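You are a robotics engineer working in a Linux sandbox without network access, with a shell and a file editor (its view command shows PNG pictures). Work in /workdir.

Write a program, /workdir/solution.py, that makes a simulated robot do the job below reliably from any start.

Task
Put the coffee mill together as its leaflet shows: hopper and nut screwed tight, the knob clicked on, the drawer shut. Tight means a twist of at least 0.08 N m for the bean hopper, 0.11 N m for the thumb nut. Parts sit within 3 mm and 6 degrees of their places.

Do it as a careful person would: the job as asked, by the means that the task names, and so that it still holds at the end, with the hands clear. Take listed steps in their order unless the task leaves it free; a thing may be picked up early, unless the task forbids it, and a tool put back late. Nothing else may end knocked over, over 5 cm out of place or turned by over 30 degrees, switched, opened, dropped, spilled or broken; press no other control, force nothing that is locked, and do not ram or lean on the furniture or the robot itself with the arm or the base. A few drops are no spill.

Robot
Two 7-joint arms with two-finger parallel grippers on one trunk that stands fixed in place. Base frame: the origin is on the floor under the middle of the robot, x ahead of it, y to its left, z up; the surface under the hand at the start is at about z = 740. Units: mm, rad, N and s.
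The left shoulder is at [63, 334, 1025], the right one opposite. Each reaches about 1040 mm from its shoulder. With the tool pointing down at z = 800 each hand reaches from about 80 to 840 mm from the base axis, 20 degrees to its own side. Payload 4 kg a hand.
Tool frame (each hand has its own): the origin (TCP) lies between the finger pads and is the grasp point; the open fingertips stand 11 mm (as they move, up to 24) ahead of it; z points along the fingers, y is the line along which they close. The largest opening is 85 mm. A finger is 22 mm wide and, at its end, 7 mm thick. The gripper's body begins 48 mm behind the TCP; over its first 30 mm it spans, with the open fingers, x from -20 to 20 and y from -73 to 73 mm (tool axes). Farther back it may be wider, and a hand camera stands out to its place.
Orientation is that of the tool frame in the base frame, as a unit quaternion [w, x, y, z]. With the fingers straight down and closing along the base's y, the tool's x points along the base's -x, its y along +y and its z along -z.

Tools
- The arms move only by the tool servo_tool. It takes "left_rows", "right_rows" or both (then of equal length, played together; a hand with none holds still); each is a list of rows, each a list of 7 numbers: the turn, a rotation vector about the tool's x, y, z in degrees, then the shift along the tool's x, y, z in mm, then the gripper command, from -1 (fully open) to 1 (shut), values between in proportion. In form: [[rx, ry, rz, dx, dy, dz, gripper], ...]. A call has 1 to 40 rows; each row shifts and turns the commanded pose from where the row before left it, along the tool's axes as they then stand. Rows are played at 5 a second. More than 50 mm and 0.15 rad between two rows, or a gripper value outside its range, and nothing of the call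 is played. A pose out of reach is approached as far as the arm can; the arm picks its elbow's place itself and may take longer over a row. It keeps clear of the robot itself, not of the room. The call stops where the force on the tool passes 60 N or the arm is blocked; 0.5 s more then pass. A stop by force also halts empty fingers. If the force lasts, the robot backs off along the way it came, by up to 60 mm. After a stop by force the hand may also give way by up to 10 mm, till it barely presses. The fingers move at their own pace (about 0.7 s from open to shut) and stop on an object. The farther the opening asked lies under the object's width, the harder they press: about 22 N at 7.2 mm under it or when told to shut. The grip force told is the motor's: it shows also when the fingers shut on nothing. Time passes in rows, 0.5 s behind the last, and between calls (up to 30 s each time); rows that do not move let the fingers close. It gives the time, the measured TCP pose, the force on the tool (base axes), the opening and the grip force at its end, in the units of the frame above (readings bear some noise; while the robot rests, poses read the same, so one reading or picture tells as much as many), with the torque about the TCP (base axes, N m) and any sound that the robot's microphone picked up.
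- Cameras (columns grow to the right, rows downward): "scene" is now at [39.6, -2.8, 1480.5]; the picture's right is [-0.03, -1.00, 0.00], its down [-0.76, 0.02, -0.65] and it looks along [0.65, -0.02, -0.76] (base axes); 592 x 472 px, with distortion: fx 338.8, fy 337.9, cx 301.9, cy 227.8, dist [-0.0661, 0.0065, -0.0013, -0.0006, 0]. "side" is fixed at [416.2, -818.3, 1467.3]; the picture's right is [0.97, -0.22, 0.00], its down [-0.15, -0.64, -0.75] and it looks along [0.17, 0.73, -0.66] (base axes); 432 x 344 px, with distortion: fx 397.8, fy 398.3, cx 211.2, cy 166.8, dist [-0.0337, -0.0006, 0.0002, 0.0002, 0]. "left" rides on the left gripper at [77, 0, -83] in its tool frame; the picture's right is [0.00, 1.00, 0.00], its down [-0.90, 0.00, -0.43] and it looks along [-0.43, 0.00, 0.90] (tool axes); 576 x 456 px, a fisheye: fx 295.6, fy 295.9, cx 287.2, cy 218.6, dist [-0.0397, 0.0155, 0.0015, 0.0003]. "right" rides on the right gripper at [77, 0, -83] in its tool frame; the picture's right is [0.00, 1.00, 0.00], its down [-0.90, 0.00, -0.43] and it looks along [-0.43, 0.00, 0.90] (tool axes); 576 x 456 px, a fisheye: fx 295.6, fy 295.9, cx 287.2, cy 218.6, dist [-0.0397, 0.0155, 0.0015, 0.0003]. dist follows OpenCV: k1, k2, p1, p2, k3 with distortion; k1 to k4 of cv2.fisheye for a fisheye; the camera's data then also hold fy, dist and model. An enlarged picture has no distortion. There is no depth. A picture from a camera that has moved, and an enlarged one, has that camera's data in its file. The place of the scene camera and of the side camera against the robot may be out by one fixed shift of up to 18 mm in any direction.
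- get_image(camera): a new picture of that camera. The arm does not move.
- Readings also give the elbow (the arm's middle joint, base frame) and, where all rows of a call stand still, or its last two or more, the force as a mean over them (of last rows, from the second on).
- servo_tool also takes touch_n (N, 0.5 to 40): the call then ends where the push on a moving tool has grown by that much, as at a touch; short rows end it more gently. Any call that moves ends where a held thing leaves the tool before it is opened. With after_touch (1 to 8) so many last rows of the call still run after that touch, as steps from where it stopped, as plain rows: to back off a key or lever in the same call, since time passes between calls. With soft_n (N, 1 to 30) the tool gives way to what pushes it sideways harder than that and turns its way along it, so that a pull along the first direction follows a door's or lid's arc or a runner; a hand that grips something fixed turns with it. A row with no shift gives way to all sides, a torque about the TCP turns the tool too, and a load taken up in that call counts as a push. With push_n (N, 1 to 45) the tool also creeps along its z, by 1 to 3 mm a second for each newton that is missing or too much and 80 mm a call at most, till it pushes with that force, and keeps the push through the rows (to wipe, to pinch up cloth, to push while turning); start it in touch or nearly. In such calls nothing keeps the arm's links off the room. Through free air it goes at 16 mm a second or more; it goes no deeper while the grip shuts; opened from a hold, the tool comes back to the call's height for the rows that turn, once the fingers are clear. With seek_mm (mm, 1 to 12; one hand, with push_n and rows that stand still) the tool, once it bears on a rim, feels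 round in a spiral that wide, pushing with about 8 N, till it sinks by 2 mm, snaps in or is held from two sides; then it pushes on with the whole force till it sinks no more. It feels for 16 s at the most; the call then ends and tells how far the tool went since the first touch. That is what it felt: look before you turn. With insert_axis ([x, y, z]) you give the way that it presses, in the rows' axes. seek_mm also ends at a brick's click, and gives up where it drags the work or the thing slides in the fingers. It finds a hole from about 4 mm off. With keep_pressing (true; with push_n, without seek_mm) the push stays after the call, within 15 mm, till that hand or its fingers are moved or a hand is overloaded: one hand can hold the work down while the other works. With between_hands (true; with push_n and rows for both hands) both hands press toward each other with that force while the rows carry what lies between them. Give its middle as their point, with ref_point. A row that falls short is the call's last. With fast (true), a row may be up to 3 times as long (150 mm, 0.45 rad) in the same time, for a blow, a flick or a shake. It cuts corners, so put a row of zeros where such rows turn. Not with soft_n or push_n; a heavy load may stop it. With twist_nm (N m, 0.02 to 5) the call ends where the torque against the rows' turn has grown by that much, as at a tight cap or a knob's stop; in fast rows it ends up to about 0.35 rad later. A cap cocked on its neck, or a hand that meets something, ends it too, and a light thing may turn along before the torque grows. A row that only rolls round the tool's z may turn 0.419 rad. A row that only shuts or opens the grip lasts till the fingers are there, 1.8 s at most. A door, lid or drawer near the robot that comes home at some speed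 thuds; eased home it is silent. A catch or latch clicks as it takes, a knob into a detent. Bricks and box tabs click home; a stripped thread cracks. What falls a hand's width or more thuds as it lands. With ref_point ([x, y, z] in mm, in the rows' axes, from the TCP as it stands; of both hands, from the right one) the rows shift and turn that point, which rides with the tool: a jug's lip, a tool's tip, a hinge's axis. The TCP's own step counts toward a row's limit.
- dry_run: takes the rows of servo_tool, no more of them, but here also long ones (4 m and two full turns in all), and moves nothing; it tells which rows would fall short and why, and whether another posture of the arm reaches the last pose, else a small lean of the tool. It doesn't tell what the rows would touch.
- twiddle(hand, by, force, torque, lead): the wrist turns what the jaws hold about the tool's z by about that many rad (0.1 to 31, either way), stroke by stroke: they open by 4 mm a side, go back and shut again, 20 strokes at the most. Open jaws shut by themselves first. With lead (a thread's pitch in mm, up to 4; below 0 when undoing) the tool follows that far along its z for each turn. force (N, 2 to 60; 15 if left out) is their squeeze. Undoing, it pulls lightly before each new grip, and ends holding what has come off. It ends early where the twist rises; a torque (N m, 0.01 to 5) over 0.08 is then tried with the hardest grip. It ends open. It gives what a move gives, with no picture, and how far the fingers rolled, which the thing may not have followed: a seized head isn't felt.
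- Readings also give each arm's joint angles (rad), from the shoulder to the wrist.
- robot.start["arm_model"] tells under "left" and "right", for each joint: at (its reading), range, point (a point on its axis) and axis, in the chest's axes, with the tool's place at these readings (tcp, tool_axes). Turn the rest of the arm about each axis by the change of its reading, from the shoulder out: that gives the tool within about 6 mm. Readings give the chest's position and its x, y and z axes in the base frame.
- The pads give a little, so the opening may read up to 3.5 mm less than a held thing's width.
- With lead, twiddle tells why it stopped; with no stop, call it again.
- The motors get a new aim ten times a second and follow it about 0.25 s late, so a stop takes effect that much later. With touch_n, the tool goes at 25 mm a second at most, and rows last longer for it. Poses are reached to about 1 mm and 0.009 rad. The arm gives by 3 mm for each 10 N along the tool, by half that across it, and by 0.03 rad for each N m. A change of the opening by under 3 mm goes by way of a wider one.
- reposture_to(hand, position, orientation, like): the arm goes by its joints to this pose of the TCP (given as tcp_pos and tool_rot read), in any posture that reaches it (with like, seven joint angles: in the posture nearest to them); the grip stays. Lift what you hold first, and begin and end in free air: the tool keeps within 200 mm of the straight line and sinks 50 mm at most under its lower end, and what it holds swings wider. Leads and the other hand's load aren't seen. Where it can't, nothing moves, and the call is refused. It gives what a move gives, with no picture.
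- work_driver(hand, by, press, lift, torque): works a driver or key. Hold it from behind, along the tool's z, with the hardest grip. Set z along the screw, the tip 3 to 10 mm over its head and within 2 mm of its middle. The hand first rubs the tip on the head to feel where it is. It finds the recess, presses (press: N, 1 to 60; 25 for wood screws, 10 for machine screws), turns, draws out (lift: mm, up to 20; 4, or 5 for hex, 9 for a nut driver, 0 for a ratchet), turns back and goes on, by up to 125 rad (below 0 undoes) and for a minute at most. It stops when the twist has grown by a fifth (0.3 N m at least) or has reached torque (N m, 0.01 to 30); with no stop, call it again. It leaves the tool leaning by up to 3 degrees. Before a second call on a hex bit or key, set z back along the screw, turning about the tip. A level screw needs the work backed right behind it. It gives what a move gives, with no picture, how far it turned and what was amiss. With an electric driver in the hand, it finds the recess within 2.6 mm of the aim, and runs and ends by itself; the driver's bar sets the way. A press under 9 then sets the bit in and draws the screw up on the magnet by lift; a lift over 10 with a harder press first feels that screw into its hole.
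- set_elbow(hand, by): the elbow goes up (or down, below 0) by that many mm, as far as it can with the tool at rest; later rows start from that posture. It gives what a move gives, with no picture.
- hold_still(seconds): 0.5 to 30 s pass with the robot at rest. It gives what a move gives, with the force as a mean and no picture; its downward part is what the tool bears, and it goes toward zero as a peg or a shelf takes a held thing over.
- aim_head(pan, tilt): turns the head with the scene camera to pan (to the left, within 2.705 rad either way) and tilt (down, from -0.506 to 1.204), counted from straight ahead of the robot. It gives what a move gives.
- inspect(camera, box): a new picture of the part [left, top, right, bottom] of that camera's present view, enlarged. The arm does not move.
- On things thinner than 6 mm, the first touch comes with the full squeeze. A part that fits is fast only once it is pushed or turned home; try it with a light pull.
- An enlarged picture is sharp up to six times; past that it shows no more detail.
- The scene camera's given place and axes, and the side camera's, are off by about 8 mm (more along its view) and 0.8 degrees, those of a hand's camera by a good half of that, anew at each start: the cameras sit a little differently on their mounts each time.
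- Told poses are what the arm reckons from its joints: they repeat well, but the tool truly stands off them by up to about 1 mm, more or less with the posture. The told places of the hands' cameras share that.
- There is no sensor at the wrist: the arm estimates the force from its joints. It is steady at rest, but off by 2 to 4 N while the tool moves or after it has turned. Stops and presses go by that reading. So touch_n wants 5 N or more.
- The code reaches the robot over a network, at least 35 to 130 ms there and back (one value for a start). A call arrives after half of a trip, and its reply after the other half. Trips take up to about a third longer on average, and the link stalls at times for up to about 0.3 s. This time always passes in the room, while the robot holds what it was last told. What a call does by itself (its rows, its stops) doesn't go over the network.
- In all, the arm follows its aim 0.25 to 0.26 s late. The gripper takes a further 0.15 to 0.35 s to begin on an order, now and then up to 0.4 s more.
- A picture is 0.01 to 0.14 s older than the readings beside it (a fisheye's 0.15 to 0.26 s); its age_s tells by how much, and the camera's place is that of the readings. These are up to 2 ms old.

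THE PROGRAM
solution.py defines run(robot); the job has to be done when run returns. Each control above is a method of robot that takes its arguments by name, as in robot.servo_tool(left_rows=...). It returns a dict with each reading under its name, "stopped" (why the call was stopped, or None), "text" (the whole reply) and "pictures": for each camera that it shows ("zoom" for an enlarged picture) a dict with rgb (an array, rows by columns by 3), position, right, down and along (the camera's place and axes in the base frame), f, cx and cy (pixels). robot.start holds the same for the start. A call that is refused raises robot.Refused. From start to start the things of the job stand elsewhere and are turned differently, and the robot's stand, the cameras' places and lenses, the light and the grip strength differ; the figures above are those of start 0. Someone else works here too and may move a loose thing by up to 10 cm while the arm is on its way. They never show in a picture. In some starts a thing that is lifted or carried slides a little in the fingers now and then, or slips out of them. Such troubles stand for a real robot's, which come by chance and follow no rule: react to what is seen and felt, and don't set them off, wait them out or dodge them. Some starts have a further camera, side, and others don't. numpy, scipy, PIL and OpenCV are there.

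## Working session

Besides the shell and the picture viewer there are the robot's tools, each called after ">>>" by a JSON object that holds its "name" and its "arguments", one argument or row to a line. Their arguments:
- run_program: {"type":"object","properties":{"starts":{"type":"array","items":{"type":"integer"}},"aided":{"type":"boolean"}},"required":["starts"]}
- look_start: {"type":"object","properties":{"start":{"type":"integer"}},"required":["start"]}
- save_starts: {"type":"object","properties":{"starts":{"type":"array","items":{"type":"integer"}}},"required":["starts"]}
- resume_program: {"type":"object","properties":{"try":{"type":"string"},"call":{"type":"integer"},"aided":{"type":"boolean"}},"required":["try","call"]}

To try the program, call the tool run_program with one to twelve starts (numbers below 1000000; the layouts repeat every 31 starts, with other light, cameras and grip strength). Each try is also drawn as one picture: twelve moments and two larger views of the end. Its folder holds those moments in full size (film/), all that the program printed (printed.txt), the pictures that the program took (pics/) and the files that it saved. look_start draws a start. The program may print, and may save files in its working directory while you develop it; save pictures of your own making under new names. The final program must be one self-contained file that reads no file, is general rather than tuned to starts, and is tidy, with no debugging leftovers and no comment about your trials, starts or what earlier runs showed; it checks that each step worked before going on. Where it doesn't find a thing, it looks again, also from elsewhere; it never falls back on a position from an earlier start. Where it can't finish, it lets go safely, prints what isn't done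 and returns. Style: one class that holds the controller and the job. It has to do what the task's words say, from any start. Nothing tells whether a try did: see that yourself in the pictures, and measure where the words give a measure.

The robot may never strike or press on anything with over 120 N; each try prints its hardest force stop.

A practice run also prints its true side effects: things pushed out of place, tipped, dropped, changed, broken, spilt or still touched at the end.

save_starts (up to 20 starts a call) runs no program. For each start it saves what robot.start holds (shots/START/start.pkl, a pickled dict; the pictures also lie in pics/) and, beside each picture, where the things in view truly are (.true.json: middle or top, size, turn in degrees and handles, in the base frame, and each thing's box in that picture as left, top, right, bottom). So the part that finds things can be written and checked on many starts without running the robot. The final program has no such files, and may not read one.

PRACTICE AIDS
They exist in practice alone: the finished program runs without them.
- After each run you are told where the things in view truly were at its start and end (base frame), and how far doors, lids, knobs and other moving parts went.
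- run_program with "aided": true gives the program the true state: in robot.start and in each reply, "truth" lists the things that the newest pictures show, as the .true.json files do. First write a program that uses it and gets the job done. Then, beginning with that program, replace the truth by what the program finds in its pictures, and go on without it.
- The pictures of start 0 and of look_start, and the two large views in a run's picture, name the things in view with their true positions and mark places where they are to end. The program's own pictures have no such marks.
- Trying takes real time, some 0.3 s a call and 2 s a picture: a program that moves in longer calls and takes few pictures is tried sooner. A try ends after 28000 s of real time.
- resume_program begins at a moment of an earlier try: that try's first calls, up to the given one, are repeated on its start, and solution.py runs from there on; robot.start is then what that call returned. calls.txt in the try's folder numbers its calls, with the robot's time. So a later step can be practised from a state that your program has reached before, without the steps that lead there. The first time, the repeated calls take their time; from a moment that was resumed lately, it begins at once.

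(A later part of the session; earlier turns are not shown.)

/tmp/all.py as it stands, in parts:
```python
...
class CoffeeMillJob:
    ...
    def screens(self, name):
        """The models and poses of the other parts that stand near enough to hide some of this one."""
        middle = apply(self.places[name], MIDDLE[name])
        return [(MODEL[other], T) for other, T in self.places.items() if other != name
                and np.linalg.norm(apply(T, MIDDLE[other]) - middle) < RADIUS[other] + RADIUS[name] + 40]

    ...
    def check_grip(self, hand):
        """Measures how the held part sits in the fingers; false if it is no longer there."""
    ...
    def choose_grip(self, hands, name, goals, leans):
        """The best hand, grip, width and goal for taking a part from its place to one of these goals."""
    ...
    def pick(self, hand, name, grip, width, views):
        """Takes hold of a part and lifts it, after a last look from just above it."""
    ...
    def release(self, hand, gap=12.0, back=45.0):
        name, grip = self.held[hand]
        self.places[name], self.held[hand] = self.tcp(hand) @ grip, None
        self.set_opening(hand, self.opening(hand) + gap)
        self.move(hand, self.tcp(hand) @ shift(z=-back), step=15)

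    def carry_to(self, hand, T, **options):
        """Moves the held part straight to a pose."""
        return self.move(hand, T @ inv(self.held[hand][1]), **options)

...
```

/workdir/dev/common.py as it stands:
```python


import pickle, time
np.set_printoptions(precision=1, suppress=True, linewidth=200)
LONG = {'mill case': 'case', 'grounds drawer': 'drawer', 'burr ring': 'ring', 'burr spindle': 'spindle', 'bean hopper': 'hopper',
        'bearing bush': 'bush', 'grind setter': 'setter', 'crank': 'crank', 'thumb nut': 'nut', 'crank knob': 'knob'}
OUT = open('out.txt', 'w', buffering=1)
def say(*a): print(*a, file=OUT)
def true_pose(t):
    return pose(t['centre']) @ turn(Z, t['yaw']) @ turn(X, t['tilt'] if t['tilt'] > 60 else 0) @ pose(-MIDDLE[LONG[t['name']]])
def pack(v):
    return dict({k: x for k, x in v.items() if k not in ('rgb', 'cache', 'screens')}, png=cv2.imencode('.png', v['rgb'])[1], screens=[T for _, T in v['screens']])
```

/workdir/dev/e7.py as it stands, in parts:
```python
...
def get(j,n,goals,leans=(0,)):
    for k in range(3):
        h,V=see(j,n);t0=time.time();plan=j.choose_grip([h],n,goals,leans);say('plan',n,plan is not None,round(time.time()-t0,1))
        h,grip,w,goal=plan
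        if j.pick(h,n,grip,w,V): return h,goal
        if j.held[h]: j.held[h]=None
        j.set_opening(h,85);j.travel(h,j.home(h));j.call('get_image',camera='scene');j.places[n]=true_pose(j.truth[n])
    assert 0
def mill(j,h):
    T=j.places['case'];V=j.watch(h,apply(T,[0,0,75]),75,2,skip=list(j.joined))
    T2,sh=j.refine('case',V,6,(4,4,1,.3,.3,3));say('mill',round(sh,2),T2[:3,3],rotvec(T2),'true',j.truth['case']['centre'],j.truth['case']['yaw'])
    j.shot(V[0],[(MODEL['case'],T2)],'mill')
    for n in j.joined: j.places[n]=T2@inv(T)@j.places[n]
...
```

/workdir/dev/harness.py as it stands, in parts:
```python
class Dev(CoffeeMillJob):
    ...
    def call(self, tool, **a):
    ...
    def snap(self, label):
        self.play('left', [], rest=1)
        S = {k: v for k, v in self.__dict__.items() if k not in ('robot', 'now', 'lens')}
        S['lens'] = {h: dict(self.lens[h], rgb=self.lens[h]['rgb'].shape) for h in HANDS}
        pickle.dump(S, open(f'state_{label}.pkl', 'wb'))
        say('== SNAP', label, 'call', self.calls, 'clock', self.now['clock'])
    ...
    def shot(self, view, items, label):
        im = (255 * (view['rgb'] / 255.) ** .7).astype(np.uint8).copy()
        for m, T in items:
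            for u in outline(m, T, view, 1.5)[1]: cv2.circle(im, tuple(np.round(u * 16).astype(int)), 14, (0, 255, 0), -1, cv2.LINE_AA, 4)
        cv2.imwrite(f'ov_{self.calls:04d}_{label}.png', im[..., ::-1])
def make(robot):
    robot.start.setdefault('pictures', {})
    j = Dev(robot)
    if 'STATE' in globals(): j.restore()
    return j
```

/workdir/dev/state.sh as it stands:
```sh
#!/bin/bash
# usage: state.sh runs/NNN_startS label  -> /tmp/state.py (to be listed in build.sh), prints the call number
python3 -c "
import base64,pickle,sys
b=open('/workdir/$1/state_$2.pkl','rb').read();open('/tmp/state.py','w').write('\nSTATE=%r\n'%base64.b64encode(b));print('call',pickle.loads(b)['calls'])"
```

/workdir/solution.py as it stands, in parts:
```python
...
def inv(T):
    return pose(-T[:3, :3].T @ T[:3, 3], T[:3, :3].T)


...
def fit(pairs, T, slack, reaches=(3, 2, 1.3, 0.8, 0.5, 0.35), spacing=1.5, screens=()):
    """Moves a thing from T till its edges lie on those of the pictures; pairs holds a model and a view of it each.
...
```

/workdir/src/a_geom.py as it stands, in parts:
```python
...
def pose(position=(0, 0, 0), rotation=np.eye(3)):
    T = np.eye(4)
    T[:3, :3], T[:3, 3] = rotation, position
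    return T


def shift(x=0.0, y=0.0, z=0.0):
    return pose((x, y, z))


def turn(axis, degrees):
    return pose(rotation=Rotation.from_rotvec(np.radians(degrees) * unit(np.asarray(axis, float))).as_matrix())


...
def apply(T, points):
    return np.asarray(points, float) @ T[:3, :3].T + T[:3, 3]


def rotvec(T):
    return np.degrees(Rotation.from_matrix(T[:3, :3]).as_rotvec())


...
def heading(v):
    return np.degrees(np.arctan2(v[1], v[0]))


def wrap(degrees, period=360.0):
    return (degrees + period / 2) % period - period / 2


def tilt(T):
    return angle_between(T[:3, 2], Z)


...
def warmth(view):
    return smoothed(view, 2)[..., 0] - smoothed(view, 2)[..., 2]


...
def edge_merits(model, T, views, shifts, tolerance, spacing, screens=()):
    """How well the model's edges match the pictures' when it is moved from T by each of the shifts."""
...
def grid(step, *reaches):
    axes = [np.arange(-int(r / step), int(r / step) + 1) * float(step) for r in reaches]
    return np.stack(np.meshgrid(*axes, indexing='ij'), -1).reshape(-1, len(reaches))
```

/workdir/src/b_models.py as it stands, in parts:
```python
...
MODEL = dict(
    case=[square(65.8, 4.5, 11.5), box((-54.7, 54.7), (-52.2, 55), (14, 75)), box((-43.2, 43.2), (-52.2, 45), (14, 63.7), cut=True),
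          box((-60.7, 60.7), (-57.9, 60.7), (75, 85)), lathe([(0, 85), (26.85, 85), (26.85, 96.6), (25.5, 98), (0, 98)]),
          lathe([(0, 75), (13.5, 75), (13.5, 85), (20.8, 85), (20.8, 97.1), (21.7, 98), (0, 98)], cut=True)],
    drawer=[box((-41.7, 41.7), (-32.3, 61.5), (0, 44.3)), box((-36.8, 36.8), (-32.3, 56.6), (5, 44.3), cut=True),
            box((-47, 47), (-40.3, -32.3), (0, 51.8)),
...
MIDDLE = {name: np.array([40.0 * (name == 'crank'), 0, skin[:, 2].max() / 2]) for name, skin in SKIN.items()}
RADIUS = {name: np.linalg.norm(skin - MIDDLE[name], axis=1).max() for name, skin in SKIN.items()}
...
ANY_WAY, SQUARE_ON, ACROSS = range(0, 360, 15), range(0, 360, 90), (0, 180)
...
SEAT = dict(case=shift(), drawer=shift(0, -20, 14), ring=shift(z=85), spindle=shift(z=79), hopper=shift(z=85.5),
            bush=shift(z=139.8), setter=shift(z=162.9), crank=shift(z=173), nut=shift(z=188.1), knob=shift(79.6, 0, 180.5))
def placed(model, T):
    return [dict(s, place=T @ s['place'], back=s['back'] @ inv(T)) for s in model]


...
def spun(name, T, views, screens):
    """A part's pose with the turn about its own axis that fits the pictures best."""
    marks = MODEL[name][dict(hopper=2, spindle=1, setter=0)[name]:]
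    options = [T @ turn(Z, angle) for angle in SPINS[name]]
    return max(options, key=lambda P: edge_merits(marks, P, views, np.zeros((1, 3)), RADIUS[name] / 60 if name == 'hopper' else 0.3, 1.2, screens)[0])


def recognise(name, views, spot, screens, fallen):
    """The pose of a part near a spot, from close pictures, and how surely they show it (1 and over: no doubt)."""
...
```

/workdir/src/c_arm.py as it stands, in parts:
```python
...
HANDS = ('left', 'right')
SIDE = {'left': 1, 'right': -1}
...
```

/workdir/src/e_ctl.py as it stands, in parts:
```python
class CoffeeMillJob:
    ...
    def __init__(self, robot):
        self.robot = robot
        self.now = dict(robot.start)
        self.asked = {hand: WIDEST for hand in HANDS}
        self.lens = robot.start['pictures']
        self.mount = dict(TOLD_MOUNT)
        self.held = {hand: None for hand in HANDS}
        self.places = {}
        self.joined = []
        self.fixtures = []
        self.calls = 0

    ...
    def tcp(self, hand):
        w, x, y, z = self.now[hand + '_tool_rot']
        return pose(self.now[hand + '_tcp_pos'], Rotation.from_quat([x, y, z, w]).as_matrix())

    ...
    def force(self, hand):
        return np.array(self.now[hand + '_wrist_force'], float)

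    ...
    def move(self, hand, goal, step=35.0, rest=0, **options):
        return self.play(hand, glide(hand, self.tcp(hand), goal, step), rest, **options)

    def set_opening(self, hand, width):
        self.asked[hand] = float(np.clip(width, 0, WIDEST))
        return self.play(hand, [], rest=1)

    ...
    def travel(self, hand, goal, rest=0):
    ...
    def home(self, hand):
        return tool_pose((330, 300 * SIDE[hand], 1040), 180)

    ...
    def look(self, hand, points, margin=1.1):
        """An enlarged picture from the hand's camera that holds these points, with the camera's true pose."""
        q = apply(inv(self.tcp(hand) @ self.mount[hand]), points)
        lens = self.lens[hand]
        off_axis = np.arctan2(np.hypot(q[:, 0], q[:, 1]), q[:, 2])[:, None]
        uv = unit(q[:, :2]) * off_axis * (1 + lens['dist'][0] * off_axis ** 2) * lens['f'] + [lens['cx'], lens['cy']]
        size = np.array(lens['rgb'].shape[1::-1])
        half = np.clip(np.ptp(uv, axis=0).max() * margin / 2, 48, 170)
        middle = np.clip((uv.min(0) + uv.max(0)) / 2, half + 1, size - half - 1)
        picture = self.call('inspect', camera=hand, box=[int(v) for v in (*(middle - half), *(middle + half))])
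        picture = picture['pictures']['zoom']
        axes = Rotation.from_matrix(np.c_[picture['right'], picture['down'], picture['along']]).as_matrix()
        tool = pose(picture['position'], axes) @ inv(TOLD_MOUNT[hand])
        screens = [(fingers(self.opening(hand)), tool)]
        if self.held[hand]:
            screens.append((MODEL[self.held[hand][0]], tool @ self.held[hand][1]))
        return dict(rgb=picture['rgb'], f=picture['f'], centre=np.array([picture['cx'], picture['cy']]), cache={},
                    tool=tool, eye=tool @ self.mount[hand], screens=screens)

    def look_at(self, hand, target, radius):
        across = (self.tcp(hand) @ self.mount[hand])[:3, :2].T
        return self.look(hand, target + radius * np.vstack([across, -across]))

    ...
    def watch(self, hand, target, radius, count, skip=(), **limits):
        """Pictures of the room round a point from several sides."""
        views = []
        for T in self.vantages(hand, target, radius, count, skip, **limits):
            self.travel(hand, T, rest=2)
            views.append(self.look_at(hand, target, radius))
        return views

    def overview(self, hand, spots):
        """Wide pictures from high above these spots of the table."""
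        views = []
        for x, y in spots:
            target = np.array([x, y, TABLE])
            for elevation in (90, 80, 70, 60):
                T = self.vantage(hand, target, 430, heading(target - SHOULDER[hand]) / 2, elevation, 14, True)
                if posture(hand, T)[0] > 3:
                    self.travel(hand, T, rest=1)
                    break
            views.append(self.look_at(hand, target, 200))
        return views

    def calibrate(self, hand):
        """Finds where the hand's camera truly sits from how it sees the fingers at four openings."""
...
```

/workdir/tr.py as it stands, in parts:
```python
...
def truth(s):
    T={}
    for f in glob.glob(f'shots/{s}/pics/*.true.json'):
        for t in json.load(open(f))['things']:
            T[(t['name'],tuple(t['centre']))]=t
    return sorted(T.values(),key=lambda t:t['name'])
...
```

```bash
cd /workdir; cat dev/off.py dev/t_sur.py dev/t_rec.py dev/e7a.py dev/e7b.py dev/e7c.py dev/e5.py; ls runs; python3 tr.py 3 7
```

```text
import sys,pickle,glob,json,time,os
open('/tmp/all.py','w').write(''.join(open(f).read() for f in sorted(glob.glob('/workdir/src/[a-z]_*.py'))));exec(compile(open('/tmp/all.py').read(),'/tmp/all.py','exec'))
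np.set_printoptions(precision=2,suppress=True,linewidth=170)
LONG = {'mill case': 'case', 'grounds drawer': 'drawer', 'burr ring': 'ring', 'burr spindle': 'spindle', 'bean hopper': 'hopper',
        'bearing bush': 'bush', 'grind setter': 'setter', 'crank': 'crank', 'thumb nut': 'nut', 'crank knob': 'knob'}
def true_pose(t):
    return pose(t['centre']) @ turn(Z, t['yaw']) @ turn(X, t['tilt'] if t['tilt'] > 60 else 0) @ pose(-MIDDLE[LONG[t['name']]])
def unpack(v): return dict(v,rgb=cv2.imdecode(v['png'],1),cache={},screens=[(fingers(85),v['tool'])])
def load(s):
    D=pickle.load(open(sorted(glob.glob(f'/workdir/runs/0[01][019]_start{s}/log.pkl'))[-1],'rb'))
    V={}
    for e in D['log']: V.setdefault(e['tag'],[]).append(dict(unpack(e['v']),h=e['h']))
    for h in HANDS:
        n=np.median([warmth(v)[20:440:12,::12] for v in V['survey'] if v['h']==h])
        for v in sum(V.values(),[]):
            if v['h']==h: v['neutral']=n
    return V,{LONG.get(t['name'],'board%d'%t['centre'][1]):t for t in D['truth'] if 'leaf' not in t['name']}
def overlay(view,items,gamma=.7,spacing=1.0):
    im=(255*(view['rgb']/255.)**gamma).astype(np.uint8).copy()
    for m,T in items:
        p,uv,n=outline(m,T,view,spacing)
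        for u in uv: cv2.circle(im,tuple(np.round(u*16).astype(int)),14,(0,255,0),-1,cv2.LINE_AA,4)
    return im
def sheet(ims,cols=3,size=None,out='/tmp/m.png'):
    if size: ims=[cv2.resize(i,(size,int(size*i.shape[0]/i.shape[1])),interpolation=cv2.INTER_AREA) for i in ims]
    h=max(i.shape[0] for i in ims);w=max(i.shape[1] for i in ims)
    W=np.zeros((h*((len(ims)+cols-1)//cols),w*min(cols,len(ims)),3),np.uint8)
    for k,i in enumerate(ims): W[h*(k//cols):h*(k//cols)+i.shape[0],w*(k%cols):w*(k%cols)+i.shape[1]]=i
    cv2.imwrite(out,W[...,::-1])
def say(*a): print(*a)
def job(T=None):
    j=CoffeeMillJob.__new__(CoffeeMillJob);j.places={n:true_pose(t) for n,t in (T or {}).items() if n in MODEL};j.fixtures=[];j.joined=[];j.held={h:None for h in HANDS};j.mount=dict(TOLD_MOUNT);return j
def gfit(build,x0,sig,reaches=(3,2,1.3,.8,.5,.35,.3),spacing=1.5,verbose=False):
    """general fit: build(x)-> list of (model,T,view); x dict or array"""
    x=np.array(x0,float);x0=x.copy();sig=np.array(sig,float)
    for reach in reaches:
        base=build(x);S=[]
        for m,T,v in base:
            eye=apply(inv(T),v['eye'][:3,3]);p,t=edges(m,eye,spacing);idx=np.flatnonzero(unhidden(m,p,eye))
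            pw=apply(T,p[idx]);uv=pixels(v,pw);ok=(uv>4).all(1)&(uv<np.array(v['rgb'].shape[1::-1])-5).all(1)
            for o,pl in v['screens']: ok&=unhidden(o,apply(inv(pl),pw),apply(inv(pl),v['eye'][:3,3]))
            idx=idx[ok];pw=pw[ok];uv=uv[ok];al=unit(pixels(v,pw+.1*t[idx]@T[:3,:3].T)-uv);n=np.c_[-al[:,1],al[:,0]]
            off,pl,sc=edge_offsets(v,pw,uv,n,reach);S.append((idx,uv,n,off,pl,sc,len(p)))
        J=[]
        for i in range(len(x)):
            col=None
            for eps in(1e-4,-1e-4):
                y=x.copy();y[i]+=eps;c=[]
                for (m,T,v),(idx,uv,n,off,pl,sc,N) in zip(build(y),S):
                    p,t=edges(m,apply(inv(T),v['eye'][:3,3]),spacing)
                    if len(p)!=N: c=None;break
                    c.append(((pixels(v,apply(T,p[idx]))-uv)*n).sum(1)/sc/eps)
                if c is not None: col=np.concatenate(c);break
            J.append(col)
        J=np.array(J).T;off=np.concatenate([s[3] for s in S]);pl=np.concatenate([s[4] for s in S]);miss=off
        for _ in range(8):
            w=pl/(1+(miss/(.6*reach))**2)**2/reach**2*.3
            H=J.T*w@J+np.diag(sig**-2.);st=np.linalg.solve(H,J.T*w@off-(x-x0)/sig**2);miss=off-J@st
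        x=x+st
        share=np.mean(pl*np.exp(-.5*(miss/(.7*reach))**2))
        if verbose: print(reach,round(share,3),x)
    return x,np.sqrt(np.diag(np.linalg.inv(H))),share
def rect(view,T,us,vs,res=8,gamma=.6,gridmm=5):
    "picture mapped on the xy plane of T"
    u=np.arange(us[0],us[1],1/res);v=np.arange(vs[1],vs[0],-1/res);P=np.dstack([*np.meshgrid(u,v),np.zeros((len(v),len(u)))])
    im=sample(view['rgb'],pixels(view,apply(T,P)));im=(255*(im/255.)**gamma).astype(np.uint8).copy()
    for a in range(int(np.ceil(us[0]/gridmm))*gridmm,int(us[1]),gridmm):
        for b in range(int(np.ceil(vs[0]/gridmm))*gridmm,int(vs[1]),gridmm):
            p=(int((a-us[0])*res),int((vs[1]-b)*res));cv2.circle(im,p,1,(255,0,0) if a and b else (0,255,255),-1)
        if a%(2*gridmm)==0: cv2.putText(im,str(a),(int((a-us[0])*res)-6,im.shape[0]-4),0,.35,(255,255,0))
    for b in range(int(np.ceil(vs[0]/gridmm/2))*gridmm*2,int(vs[1]),2*gridmm): cv2.putText(im,str(b),(0,int((vs[1]-b)*res)+4),0,.35,(255,255,0))
    return im
def sideplane(view,T):
    e=apply(inv(T),view['eye'][:3,3]);return T@turn(Z,heading(e)+90)@turn(X,90)
exec(open('/workdir/dev/off.py').read())
cv2.setNumThreads(1)
for s in map(int,sys.argv[1].split(',')):
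    V,T=load(s);j=job();j.log=[];t0=time.time();S=V['survey']
    j.cover_known(S);j.find_boards(S);t1=time.time()
    B=[t for n,t in T.items() if 'board' in n];row=[]
    for P,_ in j.fixtures[:2]:
        t=min(B,key=lambda t:np.linalg.norm(P[:3,3]-t['centre']));row.append(f"{np.linalg.norm((P[:3,3]-t['centre'])[:2]):.0f}/{heading(P[:3,0])-t['yaw']:.0f}")
    j.find_parts(SEARCH_ORDER,S,*BENCH)
    for n,m,m2 in j.log:
        e=np.linalg.norm((apply(j.places[n],MIDDLE[n])-T[n]['centre'])[:2]);row.append(f"{n[:3]} {m:.2f}/{(m2+[0])[0]:.2f}"+(f" BAD{e:.0f}" if e>7 else ''))
    print(s,f'{t1-t0:.0f}+{time.time()-t1:.0f}s',' '.join(row),[n for n in HULL if n not in j.places] or '',flush=True)
    pickle.dump((j.places,j.fixtures),open(f'/tmp/sur{s}.pkl','wb'))
exec(open('/workdir/dev/off.py').read())
cv2.setNumThreads(1)
rng=np.random.default_rng(1)
for s in map(int,sys.argv[1].split(',')):
    V,T=load(s);j=job(T);row=[]
    for n in (sys.argv[2].split(',') if len(sys.argv)>2 else HULL):
        t0=time.time();spot=np.array(T[n]['centre'])+rng.uniform(-6,6,3)
        P,q=recognise(n,V[n],spot,j.screens(n),False);f=''
        if q<1.1:
            P2,q2=recognise(n,V[n],spot,j.screens(n),True);f='f'
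            if q2>q: P,q,f=P2,q2,'F'
        e=apply(P,MIDDLE[n])-T[n]['centre'];per=dict(case=360,drawer=360,crank=360,hopper=180,spindle=90,setter=90).get(n)
        dy=wrap(heading(P[:3,0])-T[n]['yaw'],per) if per else 0
        bad=np.abs(e).max()>2.6 or abs(dy)>4 or abs(tilt(P)-T[n]['tilt'])>3
        row.append(f"{n[:3]} {q:.1f}{f} {time.time()-t0:.0f}s"+(f" BAD{e.round(1)} dy{dy:.0f} t{tilt(P):.0f}/{T[n]['tilt']}" if bad else f" t{T[n]['tilt']}" if T[n]['tilt'] else ''))
    print(s,' | '.join(row),flush=True)
def run(robot):
    j=make(robot)
    for h in HANDS: j.unwind(h)
    for h in HANDS: j.calibrate(h)
    for t in robot.start['truth']:
        if t['name'] in LONG: j.places[LONG[t['name']]]=true_pose(t);j.truth[LONG[t['name']]]=t
        if 'board' in t['name']: j.fixtures.append((pose(t['centre'])@turn(Z,t['yaw']),[slab((-125,125),(-140,140),(-11,-3))]))
        if t['name']=='grind setter': j.fixtures.append((pose(np.array(t['centre'])+[246,-6,112]),[slab((-96,96),(-210,210),(-133,133))]))
    j.snap('a')
    h,goal=get(j,'case',[(shift(420,30,740)@turn(Z,-90),0)],(0,10,-10))
    j.set_down(h,goal);j.joined=['case'];j.travel(h,j.home(h));j.snap('b')
    h,goal=get(j,'drawer',[(j.places['case']@SEAT['drawer']@shift(0,-60,0),0)],(0,10,-10))
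    mill(j,h);seat=j.places['case']@SEAT['drawer']
    j.travel(h,seat@shift(0,-110,2.5)@inv(j.held[h][1]));j.check_grip(h)
    j.carry_to(h,seat@shift(0,-102,2.5),rest=2);f0=j.force(h)
    r=j.carry_to(h,seat@shift(0,-30,2.5),step=4,touch_n=6,rest=1)
    say('drawer in',r['stopped'],(inv(seat)@j.tcp(h)@j.held[h][1])[:3,3],j.force(h)-f0)
    j.carry_to(h,seat@shift(0,-30,0.3),step=1,rest=1);j.release(h,10,50)
    j.snap('c')
    see(j,'case',h);see(j,'drawer',h);say('rel',(inv(j.places['case'])@j.places['drawer'])[:3,3])
    j.set_opening(h,0)
    O=j.places['case']@turn(Z,90)@DOWN
    O=max([O,O@turn(Z,180)],key=lambda O:posture(h,O)[0])
    P=lambda y:pose(apply(j.places['case'],[0,y,40.3-6+fingertip(0)]),O[:3,:3])
    y0=(inv(j.places['case'])@j.places['drawer'])[1,3]-62-11-10
    j.travel(h,P(y0),rest=2);f0=j.force(h)
    for y in (-96,-93,-91,-89):
        r=j.move(h,P(y),step=3,touch_n=8,rest=2);say('push',y,r['stopped'],apply(inv(j.places['case']),j.tcp(h)[:3,3]),j.force(h)-f0)
    j.move(h,P(-110));j.move(h,shift(z=100)@j.tcp(h));j.set_opening(h,85)
    j.places['drawer']=j.places['case']@SEAT['drawer']
    see(j,'case',h);see(j,'drawer',h);say('rel',(inv(j.places['case'])@j.places['drawer'])[:3,3]);j.joined+=['drawer']
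    j.travel(h,j.home(h));j.snap('d')
    h,goal=get(j,'ring',[(j.places['case']@shift(z=87)@turn(Z,a),0) for a in range(0,360,30)])
    mill(j,h);seat=j.places['case']@shift(z=87);seat=pose(seat[:3,3],goal[:3,:3]);lower(j,h,seat,16,0)
    j.release(h);j.places['ring']=j.places['case']@SEAT['ring'];see(j,'ring',h);j.joined+=['ring'];j.snap('e')
    h,goal=get(j,'spindle',[(j.places['case']@SEAT['spindle']@turn(Z,a),0) for a in SQUARE_ON])
    j.move(h,shift(z=20)@j.tcp(h));mill(j,h);seat=j.places['case']@SEAT['spindle'];seat=pose(seat[:3,3],goal[:3,:3]);lower(j,h,seat,28,10)
    j.release(h);see(j,'spindle',h);j.joined+=['spindle'];j.snap('f')
def run(robot):
    j=make(robot);j.call('get_image',camera='scene')
    h,goal=get(j,'hopper',[(shift(400,-0+250,740)@turn(Z,a),0) for a in range(0,360,30)],(0,10,-10,20,-20,30,-30))
    say(rotvec(j.held[h][1]@DOWN));j.set_down(h,shift(450,280,740)@pose(rotation=goal[:3,:3]))
    h,goal=get(j,'hopper',[(j.places['case']@SEAT['hopper']@turn(Z,a),0) for a in range(0,360,30)])
    j.move(h,shift(z=20)@j.tcp(h));mill(j,h);seat=j.places['case']@SEAT['hopper'];seat=pose(seat[:3,3],goal[:3,:3])
    j.travel(h,shift(z=125)@seat@inv(j.held[h][1]));j.check_grip(h)
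    j.carry_to(h,shift(z=125)@seat,rest=2);f0=j.force(h)
    for z in (70,50,25,16,-3):
        r=j.carry_to(h,shift(z=z)@seat,step=4 if z>20 else 1.5,touch_n=6,rest=2)
        say('lower',z,bool(r['stopped']),(inv(seat)@j.tcp(h)@j.held[h][1])[:3,3],'df',j.force(h)-f0)
        if r['stopped']: break
    j.snap('g')
    o='right';V=j.watch(o,apply(j.places['case'],[0,0,100]),60,1,skip=j.joined,elevations=(15,25))
    j.shot(V[0],[(MODEL['case'],j.places['case']),(MODEL['hopper'],j.tcp(h)@j.held[h][1])],'hop')
    j.snap('h')
    say(j.now['text'])
    for k in range(8):
        r=j.play(h,[j.tcp(h)@turn(Z,10*(i+1)) for i in range(2)],rest=2,push_n=5,twist_nm=0.15)
        say('turn',k,r['stopped'],(inv(seat)@j.tcp(h)@j.held[h][1])[:3,3],rotvec(inv(seat)@j.tcp(h)@j.held[h][1]),j.force(h)-f0,j.now[h+'_torque'],round(np.degrees(j.now[h+'_joint angles'][6])))
    say(r['text'])
    j.look_at(o,apply(j.places['case'],[0,0,100]),60)
def run(robot):
    j=make(robot);h='left';o='right';C=j.places['case']
    def tr():
        j.look_at(o,apply(C,[0,0,100]),70);say('   TRUE',[(n,j.truth[n]['centre'],j.truth[n]['yaw']) for n in('case','hopper','spindle') if n in j.truth],j.tcp(h)[:3,3],j.opening(h))
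    tr()
    j.set_opening(h,40);j.move(h,shift(z=6.3)@j.tcp(h),rest=2);tr()
    for k in range(3):
        r=j.call('twiddle',hand=h,by=6,force=15,torque=0.12,lead=3);say([l for l in r['text'].split('\n') if not l.startswith(('left_','right_','chest','head'))],{k:v for k,v in r.items() if not k.startswith(('left_','right_','chest','head','text','truth'))});tr()
    j.asked[h]=j.opening(h);j.held[h]=None
    j.snap('i')
import pickle,time
TABLE=740.
BOUNDS={};SKIN={};MOST_CALLS=70
def swivel(j,h):
    T=j.tcp(h);W=T[:3,3]-WRIST_TO_TCP*T[:3,2];way=unit(W-SHOULDER[h]);up=unit(Z-way[2]*way);e=np.array(j.now[h+'_elbow'])-SHOULDER[h]
    return np.degrees(np.arctan2(e@np.cross(up,way)*SIDE[h],e@up))
def run(robot):
    j=CoffeeMillJob(robot);out=open('out.txt','w',buffering=1);t0=time.time()
    def rep(h,tag,G=None):
        print(h,tag,'sw %.0f'%swivel(j,h),np.round(posture(h,j.tcp(h))),np.round(np.degrees(j.now[h+'_joint angles'])),j.now[h+'_elbow'],'' if G is None else j.is_at(h,G),j.now['clock'],round(time.time()-t0),file=out)
        if G is not None and not j.is_at(h,G): print([l for l in j.now['text'].split('\n') if 'short' in l or 'reach' in l or 'stop' in l],file=out)
    for h in HANDS:
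        rep(h,'start');j.unwind(h);rep(h,'unwound')
    h='left'
    for p,y,l,tw in [((520,0,960),180,0,0),((520,0,960),60,0,0),((520,0,960),230,0,0),((520,0,960),20,0,0),((520,0,960),180,0,0),((750,100,950),180,30,0),((750,100,950),90,30,0),((520,0,960),180,0,0),((520,200,960),120,35,120),((520,200,960),-120,35,-120),((520,0,960),180,0,0)]:
        G=tool_pose(p,y,l,tw);j.move(h,G);rep(h,str((p,y,l,tw)),G)
    r=j.call('set_elbow',hand=h,by=300);rep(h,'elbow');print(r['text'][-600:],file=out)
    G=tool_pose((900,0,960),180);r=j.move(h,G);print(r['text'],r.keys(),file=out)
    G=tool_pose((520,200,1000),90);q=Rotation.from_matrix(G[:3,:3]).as_quat()
    j.move(h,tool_pose((520,0,1000),180))
    r=j.call('reposture_to',hand=h,position=[520,200,1000],orientation=[float(v) for v in q[[3,0,1,2]]],like=[0.28,0.3,0,1.4,0,1.4,1.3]);rep(h,'repost',G)
002_start0
003_start0
004_start0
005_start11
005_start14
005_start6
006_start9
007_start14
008_start14
008_start19
008_start6
009_start0
009_start7
010_start1
010_start10
010_start2
010_start3
010_start4
010_start5
010_start6
010_start8
010_start9
011_start11
011_start12
011_start13
011_start14
011_start15
011_start16
011_start17
011_start18
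011_start19
012_start7
013_start5
013_start7
014_start7
015_start7
start 3
   bean hopper [667.0, 349.0, 781.0] [90.0, 90.0, 67.0] -158.0 0 [748.0, 815.0] 
   bearing bush [684.0, -200.0, 760.0] [25.0, 25.0, 23.0] 149.0 0 [748.0, 771.0] 
   burr ring [577.0, 223.0, 760.0] [39.0, 39.0, 24.0] 63.0 0 [748.0, 772.0] 
   burr spindle [641.0, 163.0, 808.0] [26.0, 26.0, 120.0] -85.0 0 [748.0, 868.0] 
   crank [586.0, 93.0, 753.0] [104.0, 24.0, 26.0] -179.0 0 [740.0, 766.0] 
   crank knob [659.0, -146.0, 768.0] [32.0, 32.0, 40.0] 74.0 0 [748.0, 788.0] 
   grind setter [679.0, -265.0, 761.0] [38.0, 38.0, 10.0] -90.0 0 [756.0, 766.0] 
   grounds drawer [764.0, 183.0, 774.0] [96.0, 124.0, 52.0] -85.0 0 [748.0, 800.0] 
   mill case [704.0, -5.0, 789.0] [132.0, 132.0, 98.0] -88.0 0 [740.0, 838.0] 
   parts board [715.0, 240.0, 751.0] [250.0, 280.0, 22.0] -85.0 0 [740.0, 762.0] 
   thumb nut [511.0, -79.0, 749.0] [26.0, 26.0, 19.0] -94.0 0 [740.0, 759.0] 
start 7
   bean hopper [831.0, 374.0, 778.0] [90.0, 90.0, 67.0] 108.0 9 [736.0, 821.0] 
   bearing bush [473.0, -184.0, 752.0] [25.0, 25.0, 23.0] 128.0 0 [740.0, 763.0] 
   burr ring [437.0, 277.0, 752.0] [39.0, 39.0, 24.0] 52.0 0 [740.0, 764.0] 
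   burr spindle [609.0, 185.0, 808.0] [26.0, 26.0, 120.0] -90.0 0 [748.0, 868.0] 
   crank [743.0, -162.0, 768.0] [104.0, 24.0, 26.0] 108.0 9 [748.0, 789.0] 
   crank knob [655.0, -383.0, 761.0] [32.0, 32.0, 40.0] 160.0 139 [731.0, 791.0] 
   grind setter [684.0, -221.0, 761.0] [38.0, 38.0, 10.0] -89.0 0 [756.0, 766.0] 
   grounds drawer [682.0, 292.0, 774.0] [96.0, 124.0, 52.0] 13.0 0 [748.0, 800.0] 
   mill case [703.0, 44.0, 789.0] [132.0, 132.0, 98.0] -92.0 0 [740.0, 838.0] 
   parts board [693.0, -201.0, 751.0] [250.0, 280.0, 22.0] -89.0 0 [740.0, 762.0] 
   parts board [689.0, 255.0, 751.0] [250.0, 280.0, 22.0] -90.0 0 [740.0, 762.0] 
   thumb nut [577.0, -180.0, 757.0] [26.0, 26.0, 19.0] -54.0 0 [748.0, 767.0] 
```

View /workdir/start0/pics/000_scene.png

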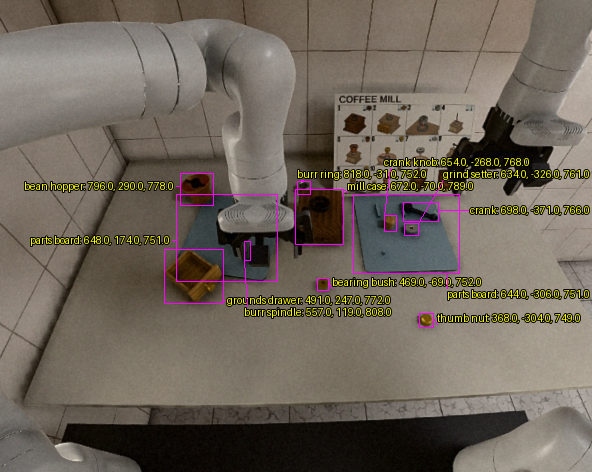

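```bash
cd /workdir; python3 - <<'E'
import re
p='src/e_ctl.py';s=open(p).read()
s=s.replace("        self.held = {hand: None for hand in HANDS}\n","        self.neutral = {hand: 0.0 for hand in HANDS}\n        self.held = {hand: None for hand in HANDS}\n")
s=s.replace("tool=tool, eye=tool @ self.mount[hand], screens=screens)","tool=tool, eye=tool @ self.mount[hand], screens=screens, neutral=self.neutral[hand])")
s=s.replace("""            views.append(self.look_at(hand, target, 200))
        return views
""","""            views.append(self.look_at(hand, target, 200))
        self.neutral[hand] = np.median([warmth(view)[20:440:12, ::12] for view in views])
        return [dict(view, neutral=self.neutral[hand]) for view in views]
""")
open(p,'w').write(s)
E
cat > dev/e8.py <<'E'
MOST_CALLS=900
def rec(j,n,h=None,count=3):
    c=apply(j.places[n],MIDDLE[n]);h=h or ('left' if c[1]>0 else 'right')
    V=j.watch(h,c,RADIUS[n]+12,count,skip=[n]);T,q=recognise(n,V,c,j.screens(n),False)
    if q<1.1: T,q=max((T,q),recognise(n,V,c,j.screens(n),True),key=lambda o:o[1])
    j.places[n]=T
    t=j.truth.get(n,{});say('rec',n,h,round(q,2),apply(T,MIDDLE[n]),round(heading(T[:3,0]),1),round(tilt(T),1),'true',t.get('centre'),t.get('yaw'),t.get('tilt'))
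    return h,V
def get2(j,n,goals,leans=(0,),h=None):
    for k in range(3):
        h,V=rec(j,n,h);plan=j.choose_grip([h],n,goals,leans);say('plan',n,plan is not None)
        h,grip,w,goal=plan
        if j.pick(h,n,grip,w,V): return h,goal
        if j.held[h]: j.held[h]=None
        j.set_opening(h,85);j.travel(h,j.home(h));j.call('get_image',camera='scene');j.places[n]=true_pose(j.truth[n])
    assert 0
def tip(j,h):
    T=j.places['spindle'];V=j.watch(h,apply(T,[0,0,98]),30,2,skip=list(j.joined),nearest=150,elevations=(35,50))
    P=shift(z=100);m=placed(MODEL['spindle'],inv(P));sc=j.screens('spindle')
    shifts=grid(1,5,5,1);T=pose(shifts[edge_merits(MODEL['spindle'],T,V,shifts,.8,1.5,sc).argmax()])@T
    T=spun('spindle',T,V,sc)
    T,sh=fit([(m,v) for v in V],T@P,(2,2,1,.5,.5,8),(1.3,.8,.5,.35,.25),1.0,sc);T=T@inv(P)
    T=spun('spindle',T,V,sc)
    T,sh=fit([(m,v) for v in V],T@P,(2,2,1,.5,.5,8),(.8,.5,.35,.25),1.0,sc);T=T@inv(P)
    t=j.truth['spindle'];say('tip',round(sh,2),apply(inv(j.places['case']),apply(T,[0,0,120])),apply(T,MIDDLE['spindle']),heading(T[:3,0])%90,'true',t['centre'],t['yaw']%90,t['tilt'])
    for k,v in enumerate(V): j.shot(v,[(MODEL['spindle'],T)],f'tip{k}')
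    j.places['spindle']=T
def down(j,h,seat,zs,touch=6):
    n=j.held[h][0]
    j.travel(h,shift(z=zs[0]+15)@seat@inv(j.held[h][1]));j.check_grip(h)
    j.carry_to(h,shift(z=zs[0])@seat,step=10,rest=2);f0=j.force(h)
    v=j.look_at(h,apply(j.places['spindle'],[0,0,115]),35);j.shot(v,[(MODEL['spindle'],j.places['spindle']),(MODEL[n],j.tcp(h)@j.held[h][1])],'hover')
    for z in zs[1:]:
        r=j.carry_to(h,shift(z=z)@seat,step=2,touch_n=touch,rest=2)
        say('lower',n,z,bool(r['stopped']),(inv(seat)@j.tcp(h)@j.held[h][1])[:3,3],'df',j.force(h)-f0)
        if r['stopped']: break
def tru(j,*names):
    say('   TRUE',[(n,j.truth[n]['centre'],j.truth[n]['yaw'],j.truth[n]['tilt']) for n in names if n in j.truth])
E
cat > dev/e8a.py <<'E'
def run(robot):
    j=make(robot);h='left';j.held[h]=None
    j.move(h,shift(z=90)@j.tcp(h));j.set_opening(h,85)
    j.places['hopper']=j.places['case']@SEAT['hopper'];j.joined+=['hopper']
    for h in HANDS:
        j.travel(h,j.home(h))
    for h in HANDS: j.overview(h,[(470,300*SIDE[h])]);j.travel(h,j.home(h))
    mill(j,'left');j.places['hopper']=spun('hopper',j.places['hopper'],j.watch('left',apply(j.places['hopper'],[0,0,50]),55,1,skip=j.joined),j.screens('hopper'));j.travel('left',j.home('left'))
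    j.snap('j')
    C=j.places['case']
    h,goal=get2(j,'bush',[(C@SEAT['bush']@turn(Z,a),0) for a in range(0,360,30)])
    mill(j,h);tip(j,h);C=j.places['case']
    seat=pose(apply(j.places['spindle'],[0,0,120])-[0,0,199-139.8],goal[:3,:3])
    j.snap('k')
    down(j,h,seat,[65,55,47,35,22,14,8,-2]);j.release(h)
    rec(j,'case',h,1);tru(j,'case','bush','spindle');j.places['bush']=j.places['case']@SEAT['bush'];j.joined+=['bush']
    j.snap('l')
    h,goal=get2(j,'setter',[(j.places['spindle']@shift(z=83.9)@turn(Z,a),0) for a in SQUARE_ON])
    tip(j,h);seat=min([j.places['spindle']@shift(z=83.9)@turn(Z,a) for a in SQUARE_ON],key=lambda T:np.linalg.norm(rotvec(T@inv(goal))))
    j.snap('m')
    down(j,h,seat,[41,32,22,10,-2]);j.release(h);tip(j,h);tru(j,'case','setter','spindle');j.places['setter']=seat;j.joined+=['setter']
    j.snap('n')
    h,goal=get2(j,'crank',[(j.places['spindle']@shift(z=94)@turn(Z,a),abs(wrap(heading(j.places['spindle'][:3,0])+a-heading(j.places['case'][:3,0])))/30) for a in SQUARE_ON])
    tip(j,h);seat=min([j.places['spindle']@shift(z=94)@turn(Z,a) for a in SQUARE_ON],key=lambda T:np.linalg.norm(rotvec(T@inv(goal))))
    j.snap('o')
    down(j,h,seat,[31,22,12,6,-2]);j.release(h);rec(j,'case',h,1);tru(j,'case','crank','spindle');j.places['crank']=seat;j.joined+=['crank']
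    j.snap('p')
E
dev/state.sh runs/015_start7 i; dev/build.sh 1500 dev/common.py dev/harness.py /tmp/state.py dev/e7.py dev/e8.py dev/e8a.py
```

```text
call 275
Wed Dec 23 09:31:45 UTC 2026
```

>>> {"name": "resume_program", "arguments": {
  "try": "015_start7",
  "call": 275,
  "aided": true
}}

```text
start 7: the program ran to its end; ended at 818 s after 154 calls; force stops 0; side effects: none; picture: runs/016_start7/film.png
truly, at the start (base frame, mm): mill case middle [703.0, 44.0, 789.0], turned -92.0 degrees; grounds drawer middle [682.0, 292.0, 774.0], turned 13.0 degrees; burr ring middle [437.0, 277.0, 752.0], turned 52.0 degrees; burr spindle middle [609.0, 185.0, 808.0], turned -90.0 degrees; bearing bush middle [473.0, -184.0, 752.0], turned 128.0 degrees; grind setter middle [684.0, -221.0, 761.0], turned -89.0 degrees; crank middle [743.0, -162.0, 768.0], turned 108.0 degrees; bean hopper middle [831.0, 374.0, 778.0], turned 108.0 degrees; thumb nut middle [577.0, -180.0, 757.0], turned -54.0 degrees; crank knob middle [655.0, -383.0, 761.0], turned 160.0 degrees; parts board middle [693.0, -201.0, 751.0], turned -89.0 degrees; parts board middle [689.0, 255.0, 751.0], turned -90.0 degrees
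truly, at the end (base frame, mm): mill case middle [418.0, 31.0, 789.0], turned -94.0 degrees; grounds drawer middle [398.0, 32.0, 780.0], turned -94.0 degrees; burr ring middle [418.0, 31.0, 837.0], turned 26.0 degrees; burr spindle middle [418.0, 31.0, 879.0], turned -94.0 degrees; bearing bush middle [418.0, 31.0, 891.0], turned 154.0 degrees; grind setter middle [418.0, 31.0, 908.0], turned -94.0 degrees; crank middle [421.0, 71.0, 924.0], turned 86.0 degrees; bean hopper middle [418.0, 31.0, 859.0], turned -3.0 degrees; thumb nut middle [584.0, -177.0, 757.0], turned -54.0 degrees; crank knob middle [655.0, -383.0, 761.0], turned 160.0 degrees
```

```bash
cd /workdir; cat runs/016_start7/out.txt; ls runs/016_start7; python3 dev/mont.py 2>&1 | head; cat dev/mont.py
```

```text
mill 0.58 [418.1  30.5 740.3] [  0.    0.1 -94.2] true [418.0, 31.0, 789.0] -94.0
== SNAP j call 294 clock 574.4
rec bush right 1.38 [ 473.  -183.7  751.6] 0.0 0.3 true [473.0, -184.0, 752.0] 128.0 0
plan bush True
  last look 0.89 [-0.1 -0.2  0.4]
  all looks 0.8 [ 0.  -0.1  0.2] [ 0.1 -0.2  0. ]
  shut 25.6 25.9 38.7 [ 0.5 -0.4  0.3] [-1.5 -0.2  1. ]
  grip bush 0.79 [ 0.2  0.  -0.6] [ 0.1 -0.  -0. ] opening 25.6
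mill 0.69 [419.   30.6 740. ] [  0.1   0.2 -94.1] true [418.0, 31.0, 789.0] -94.0
tip 0.67 [ -0.8  -1.1 198.4] [418.1  30.9 878.5] 85.04195011824623 true [418.0, 31.0, 879.0] 86.0 0
== SNAP k call 319 clock 623.0
  grip bush 0.82 [ 0.3 -0.  -0.2] [ 0.1  0.1 -0. ] opening 25.6
lower bush 55 False [-0.4  0.4 54.7] df [-1.3 -2.6  0.1]
lower bush 47 False [ 0.8 -0.1 47.2] df [ 0.8 -3.8 -0.3]
lower bush 35 False [-0.5  0.4 35.3] df [ 0.4 -2.9 -0.1]
lower bush 22 False [ 0.5  0.  22.8] df [-0.2 -2.3  0.2]
lower bush 14 False [-0.5 -0.9 13.3] df [-0.9 -1.5  0. ]
lower bush 8 False [ 0.3 -0.   8.1] df [-0.1 -2.4 -0.6]
    STOP 331 servo_tool stopped in row 8 (right hand): the force on the tool changed by as much as was asked; the 
lower bush -2 True [0.6 0.  0.9] df [-0.9 -2.2  0.4]
rec case right 1.26 [422.   30.2 787.5] 86.1 2.2 true [418.0, 31.0, 789.0] -94.0 0
   TRUE [('case', [418.0, 31.0, 789.0], -94.0, 0), ('bush', [418.0, 30.0, 891.0], 154.0, 0), ('spindle', [418.0, 31.0, 879.0], -94.0, 0)]
== SNAP l call 336 clock 650.8
rec setter right 1.68 [ 684.7 -221.3  760.7] 0.8 0.1 true [684.0, -221.0, 761.0] -89.0 0
plan setter True
  last look 0.75 [-0.2  0.1  0.2]
  all looks 0.72 [-0.1  0.   0.1] [0.  0.  0.1]
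  shut 38.0 37.4 38.5 [-0.5 -0.5  0.9] [ 0.1  0.3 -0.1]
  grip setter 0.7 [-0.5 -0.  -0.3] [ 0.4  0.1 -0. ] opening 38.0
tip 0.64 [  1.    9.1 199.5] [418.6  30.9 878.3] 85.7194689699616 true [418.0, 31.0, 879.0] 86.0 0
== SNAP m call 358 clock 694.1
  grip setter 0.69 [ 0.  0. -0.] [ 0.2 -0.1  0.1] opening 38.0
lower setter 32 False [ 0.3  0.5 32. ] df [-0.7 -1.8  0.1]
lower setter 22 False [-0.7 -0.6 21.8] df [-1.1 -2.  -0.9]
lower setter 10 False [-0.5  0.4 10.1] df [-0.6 -2.   0.3]
lower setter -2 False [ 0.2  0.3 -0. ] df [-1.3  0.7  3.8]
tip 0.67 [  1.    9.5 200.2] [418.6  31.  879. ] 86.27543748248358 true [418.0, 31.0, 879.0] 86.0 0
   TRUE [('case', [418.0, 31.0, 789.0], -94.0, 0), ('setter', [418.0, 31.0, 907.0], -94.0, 0), ('spindle', [418.0, 31.0, 879.0], -94.0, 0)]
== SNAP n call 374 clock 720.8
rec crank right 1.41 [ 743.7 -161.2  768.8] 107.8 7.9 true [743.0, -162.0, 768.0] 108.0 9
plan crank True
  last look 0.66 [ 0.4 -0.2  0.3]
  all looks 0.57 [ 0.2 -0.1  0.3] [-0.1 -0.1  0.1]
  shut 24.0 23.8 38.8 [-0.1  1.2 -7. ] [-2.1 -0.3  9.1]
  grip crank 0.2 [ 0.5 -0.2  0.3] [-0.3  0.  -0. ] opening 24.0
rec crank right 1.18 [ 731.1 -167.7  765.1] 128.2 7.5 true [731.0, -168.0, 766.0] 128.0 7
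plan crank True
  last look 0.55 [0.3 0.  0.2]
  all looks 0.5 [0.1 0.1 0.4] [-0.2  0.2  0. ]
  shut 24.0 23.8 39.0 [-0.6  0.3  0. ] [ 0.  -0.8 -0.2]
  grip crank 0.67 [ 0.8 -0.  -0.7] [ 1.   1.8 -0.4] opening 24.0
tip 0.6 [  1.3   9.7 199.8] [418.4  31.2 878.6] 86.19017471986314 true [418.0, 31.0, 879.0] 86.0 0
== SNAP o call 415 clock 796.2
  grip crank 0.67 [ 0.  -0.  -0.1] [ 0.  -0.1 -0. ] opening 24.0
lower crank 22 False [-0.1 -0.3 21.5] df [ 0.1 -1.7 -0.2]
lower crank 12 False [ 0.1 -0.1 12. ] df [-0.4 -1.1 -0.1]
lower crank 6 False [ 0.2 -0.2  6.5] df [ 1.  -1.6 -0.3]
lower crank -2 False [-0.1  0.1  1.5] df [-0.9 -1.2  4.3]
rec case right 1.4 [417.3  31.5 788.2] -4.2 1.3 true [418.0, 31.0, 789.0] -94.0 0
   TRUE [('case', [418.0, 31.0, 789.0], -94.0, 0), ('crank', [421.0, 71.0, 924.0], 86.0, 2), ('spindle', [418.0, 31.0, 879.0], -94.0, 0)]
== SNAP p call 429 clock 818.1
calls.txt
film
film.png
out.txt
ov_0289_mill.png
ov_0314_mill.png
ov_0318_tip0.png
ov_0318_tip1.png
ov_0324_hover.png
ov_0357_tip0.png
ov_0357_tip1.png
ov_0363_hover.png
ov_0373_tip0.png
ov_0373_tip1.png
ov_0414_tip0.png
ov_0414_tip1.png
ov_0420_hover.png
pics
printed.txt
solution.py
state_j.pkl
state_k.pkl
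state_l.pkl
state_m.pkl
state_n.pkl
state_o.pkl
state_p.pkl
usage: mont.py [-h] [-c C] [-s S] [-r] [-g G] [-o O] f [f ...]
mont.py: error: the following arguments are required: f
import sys,glob
from PIL import Image,ImageDraw
import numpy as np
# usage: mont.py out cols size [rot] files...
def mont(files,out='/tmp/m.png',cols=3,size=None,rot=False,gamma=1.0):
    ims=[Image.open(f).convert('RGB') for f in files]
    if size: ims=[i.resize((size,int(i.size[1]*size/i.size[0])),Image.LANCZOS) for i in ims]
    if rot: ims=[i.rotate(180) for i in ims]
    if gamma!=1: ims=[Image.fromarray((255*(np.asarray(i)/255.)**gamma).astype('uint8')) for i in ims]
    w=max(i.size[0] for i in ims);h=max(i.size[1] for i in ims)
    W=Image.new('RGB',(w*min(cols,len(ims)),h*((len(ims)+cols-1)//cols)))
    for k,(i,f) in enumerate(zip(ims,files)):
        W.paste(i,(w*(k%cols),h*(k//cols))); ImageDraw.Draw(W).text((w*(k%cols)+2,h*(k//cols)+2),f.split('/')[-1],fill=(255,255,0))
    W.save(out)
if __name__=='__main__':
    import argparse
    a=argparse.ArgumentParser();a.add_argument('f',nargs='+');a.add_argument('-c',type=int,default=3);a.add_argument('-s',type=int);a.add_argument('-r',action='store_true');a.add_argument('-g',type=float,default=1);a.add_argument('-o',default='/tmp/m.png')
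    a=a.parse_args();mont(a.f,a.o,a.c,a.s,a.r,a.g)
```

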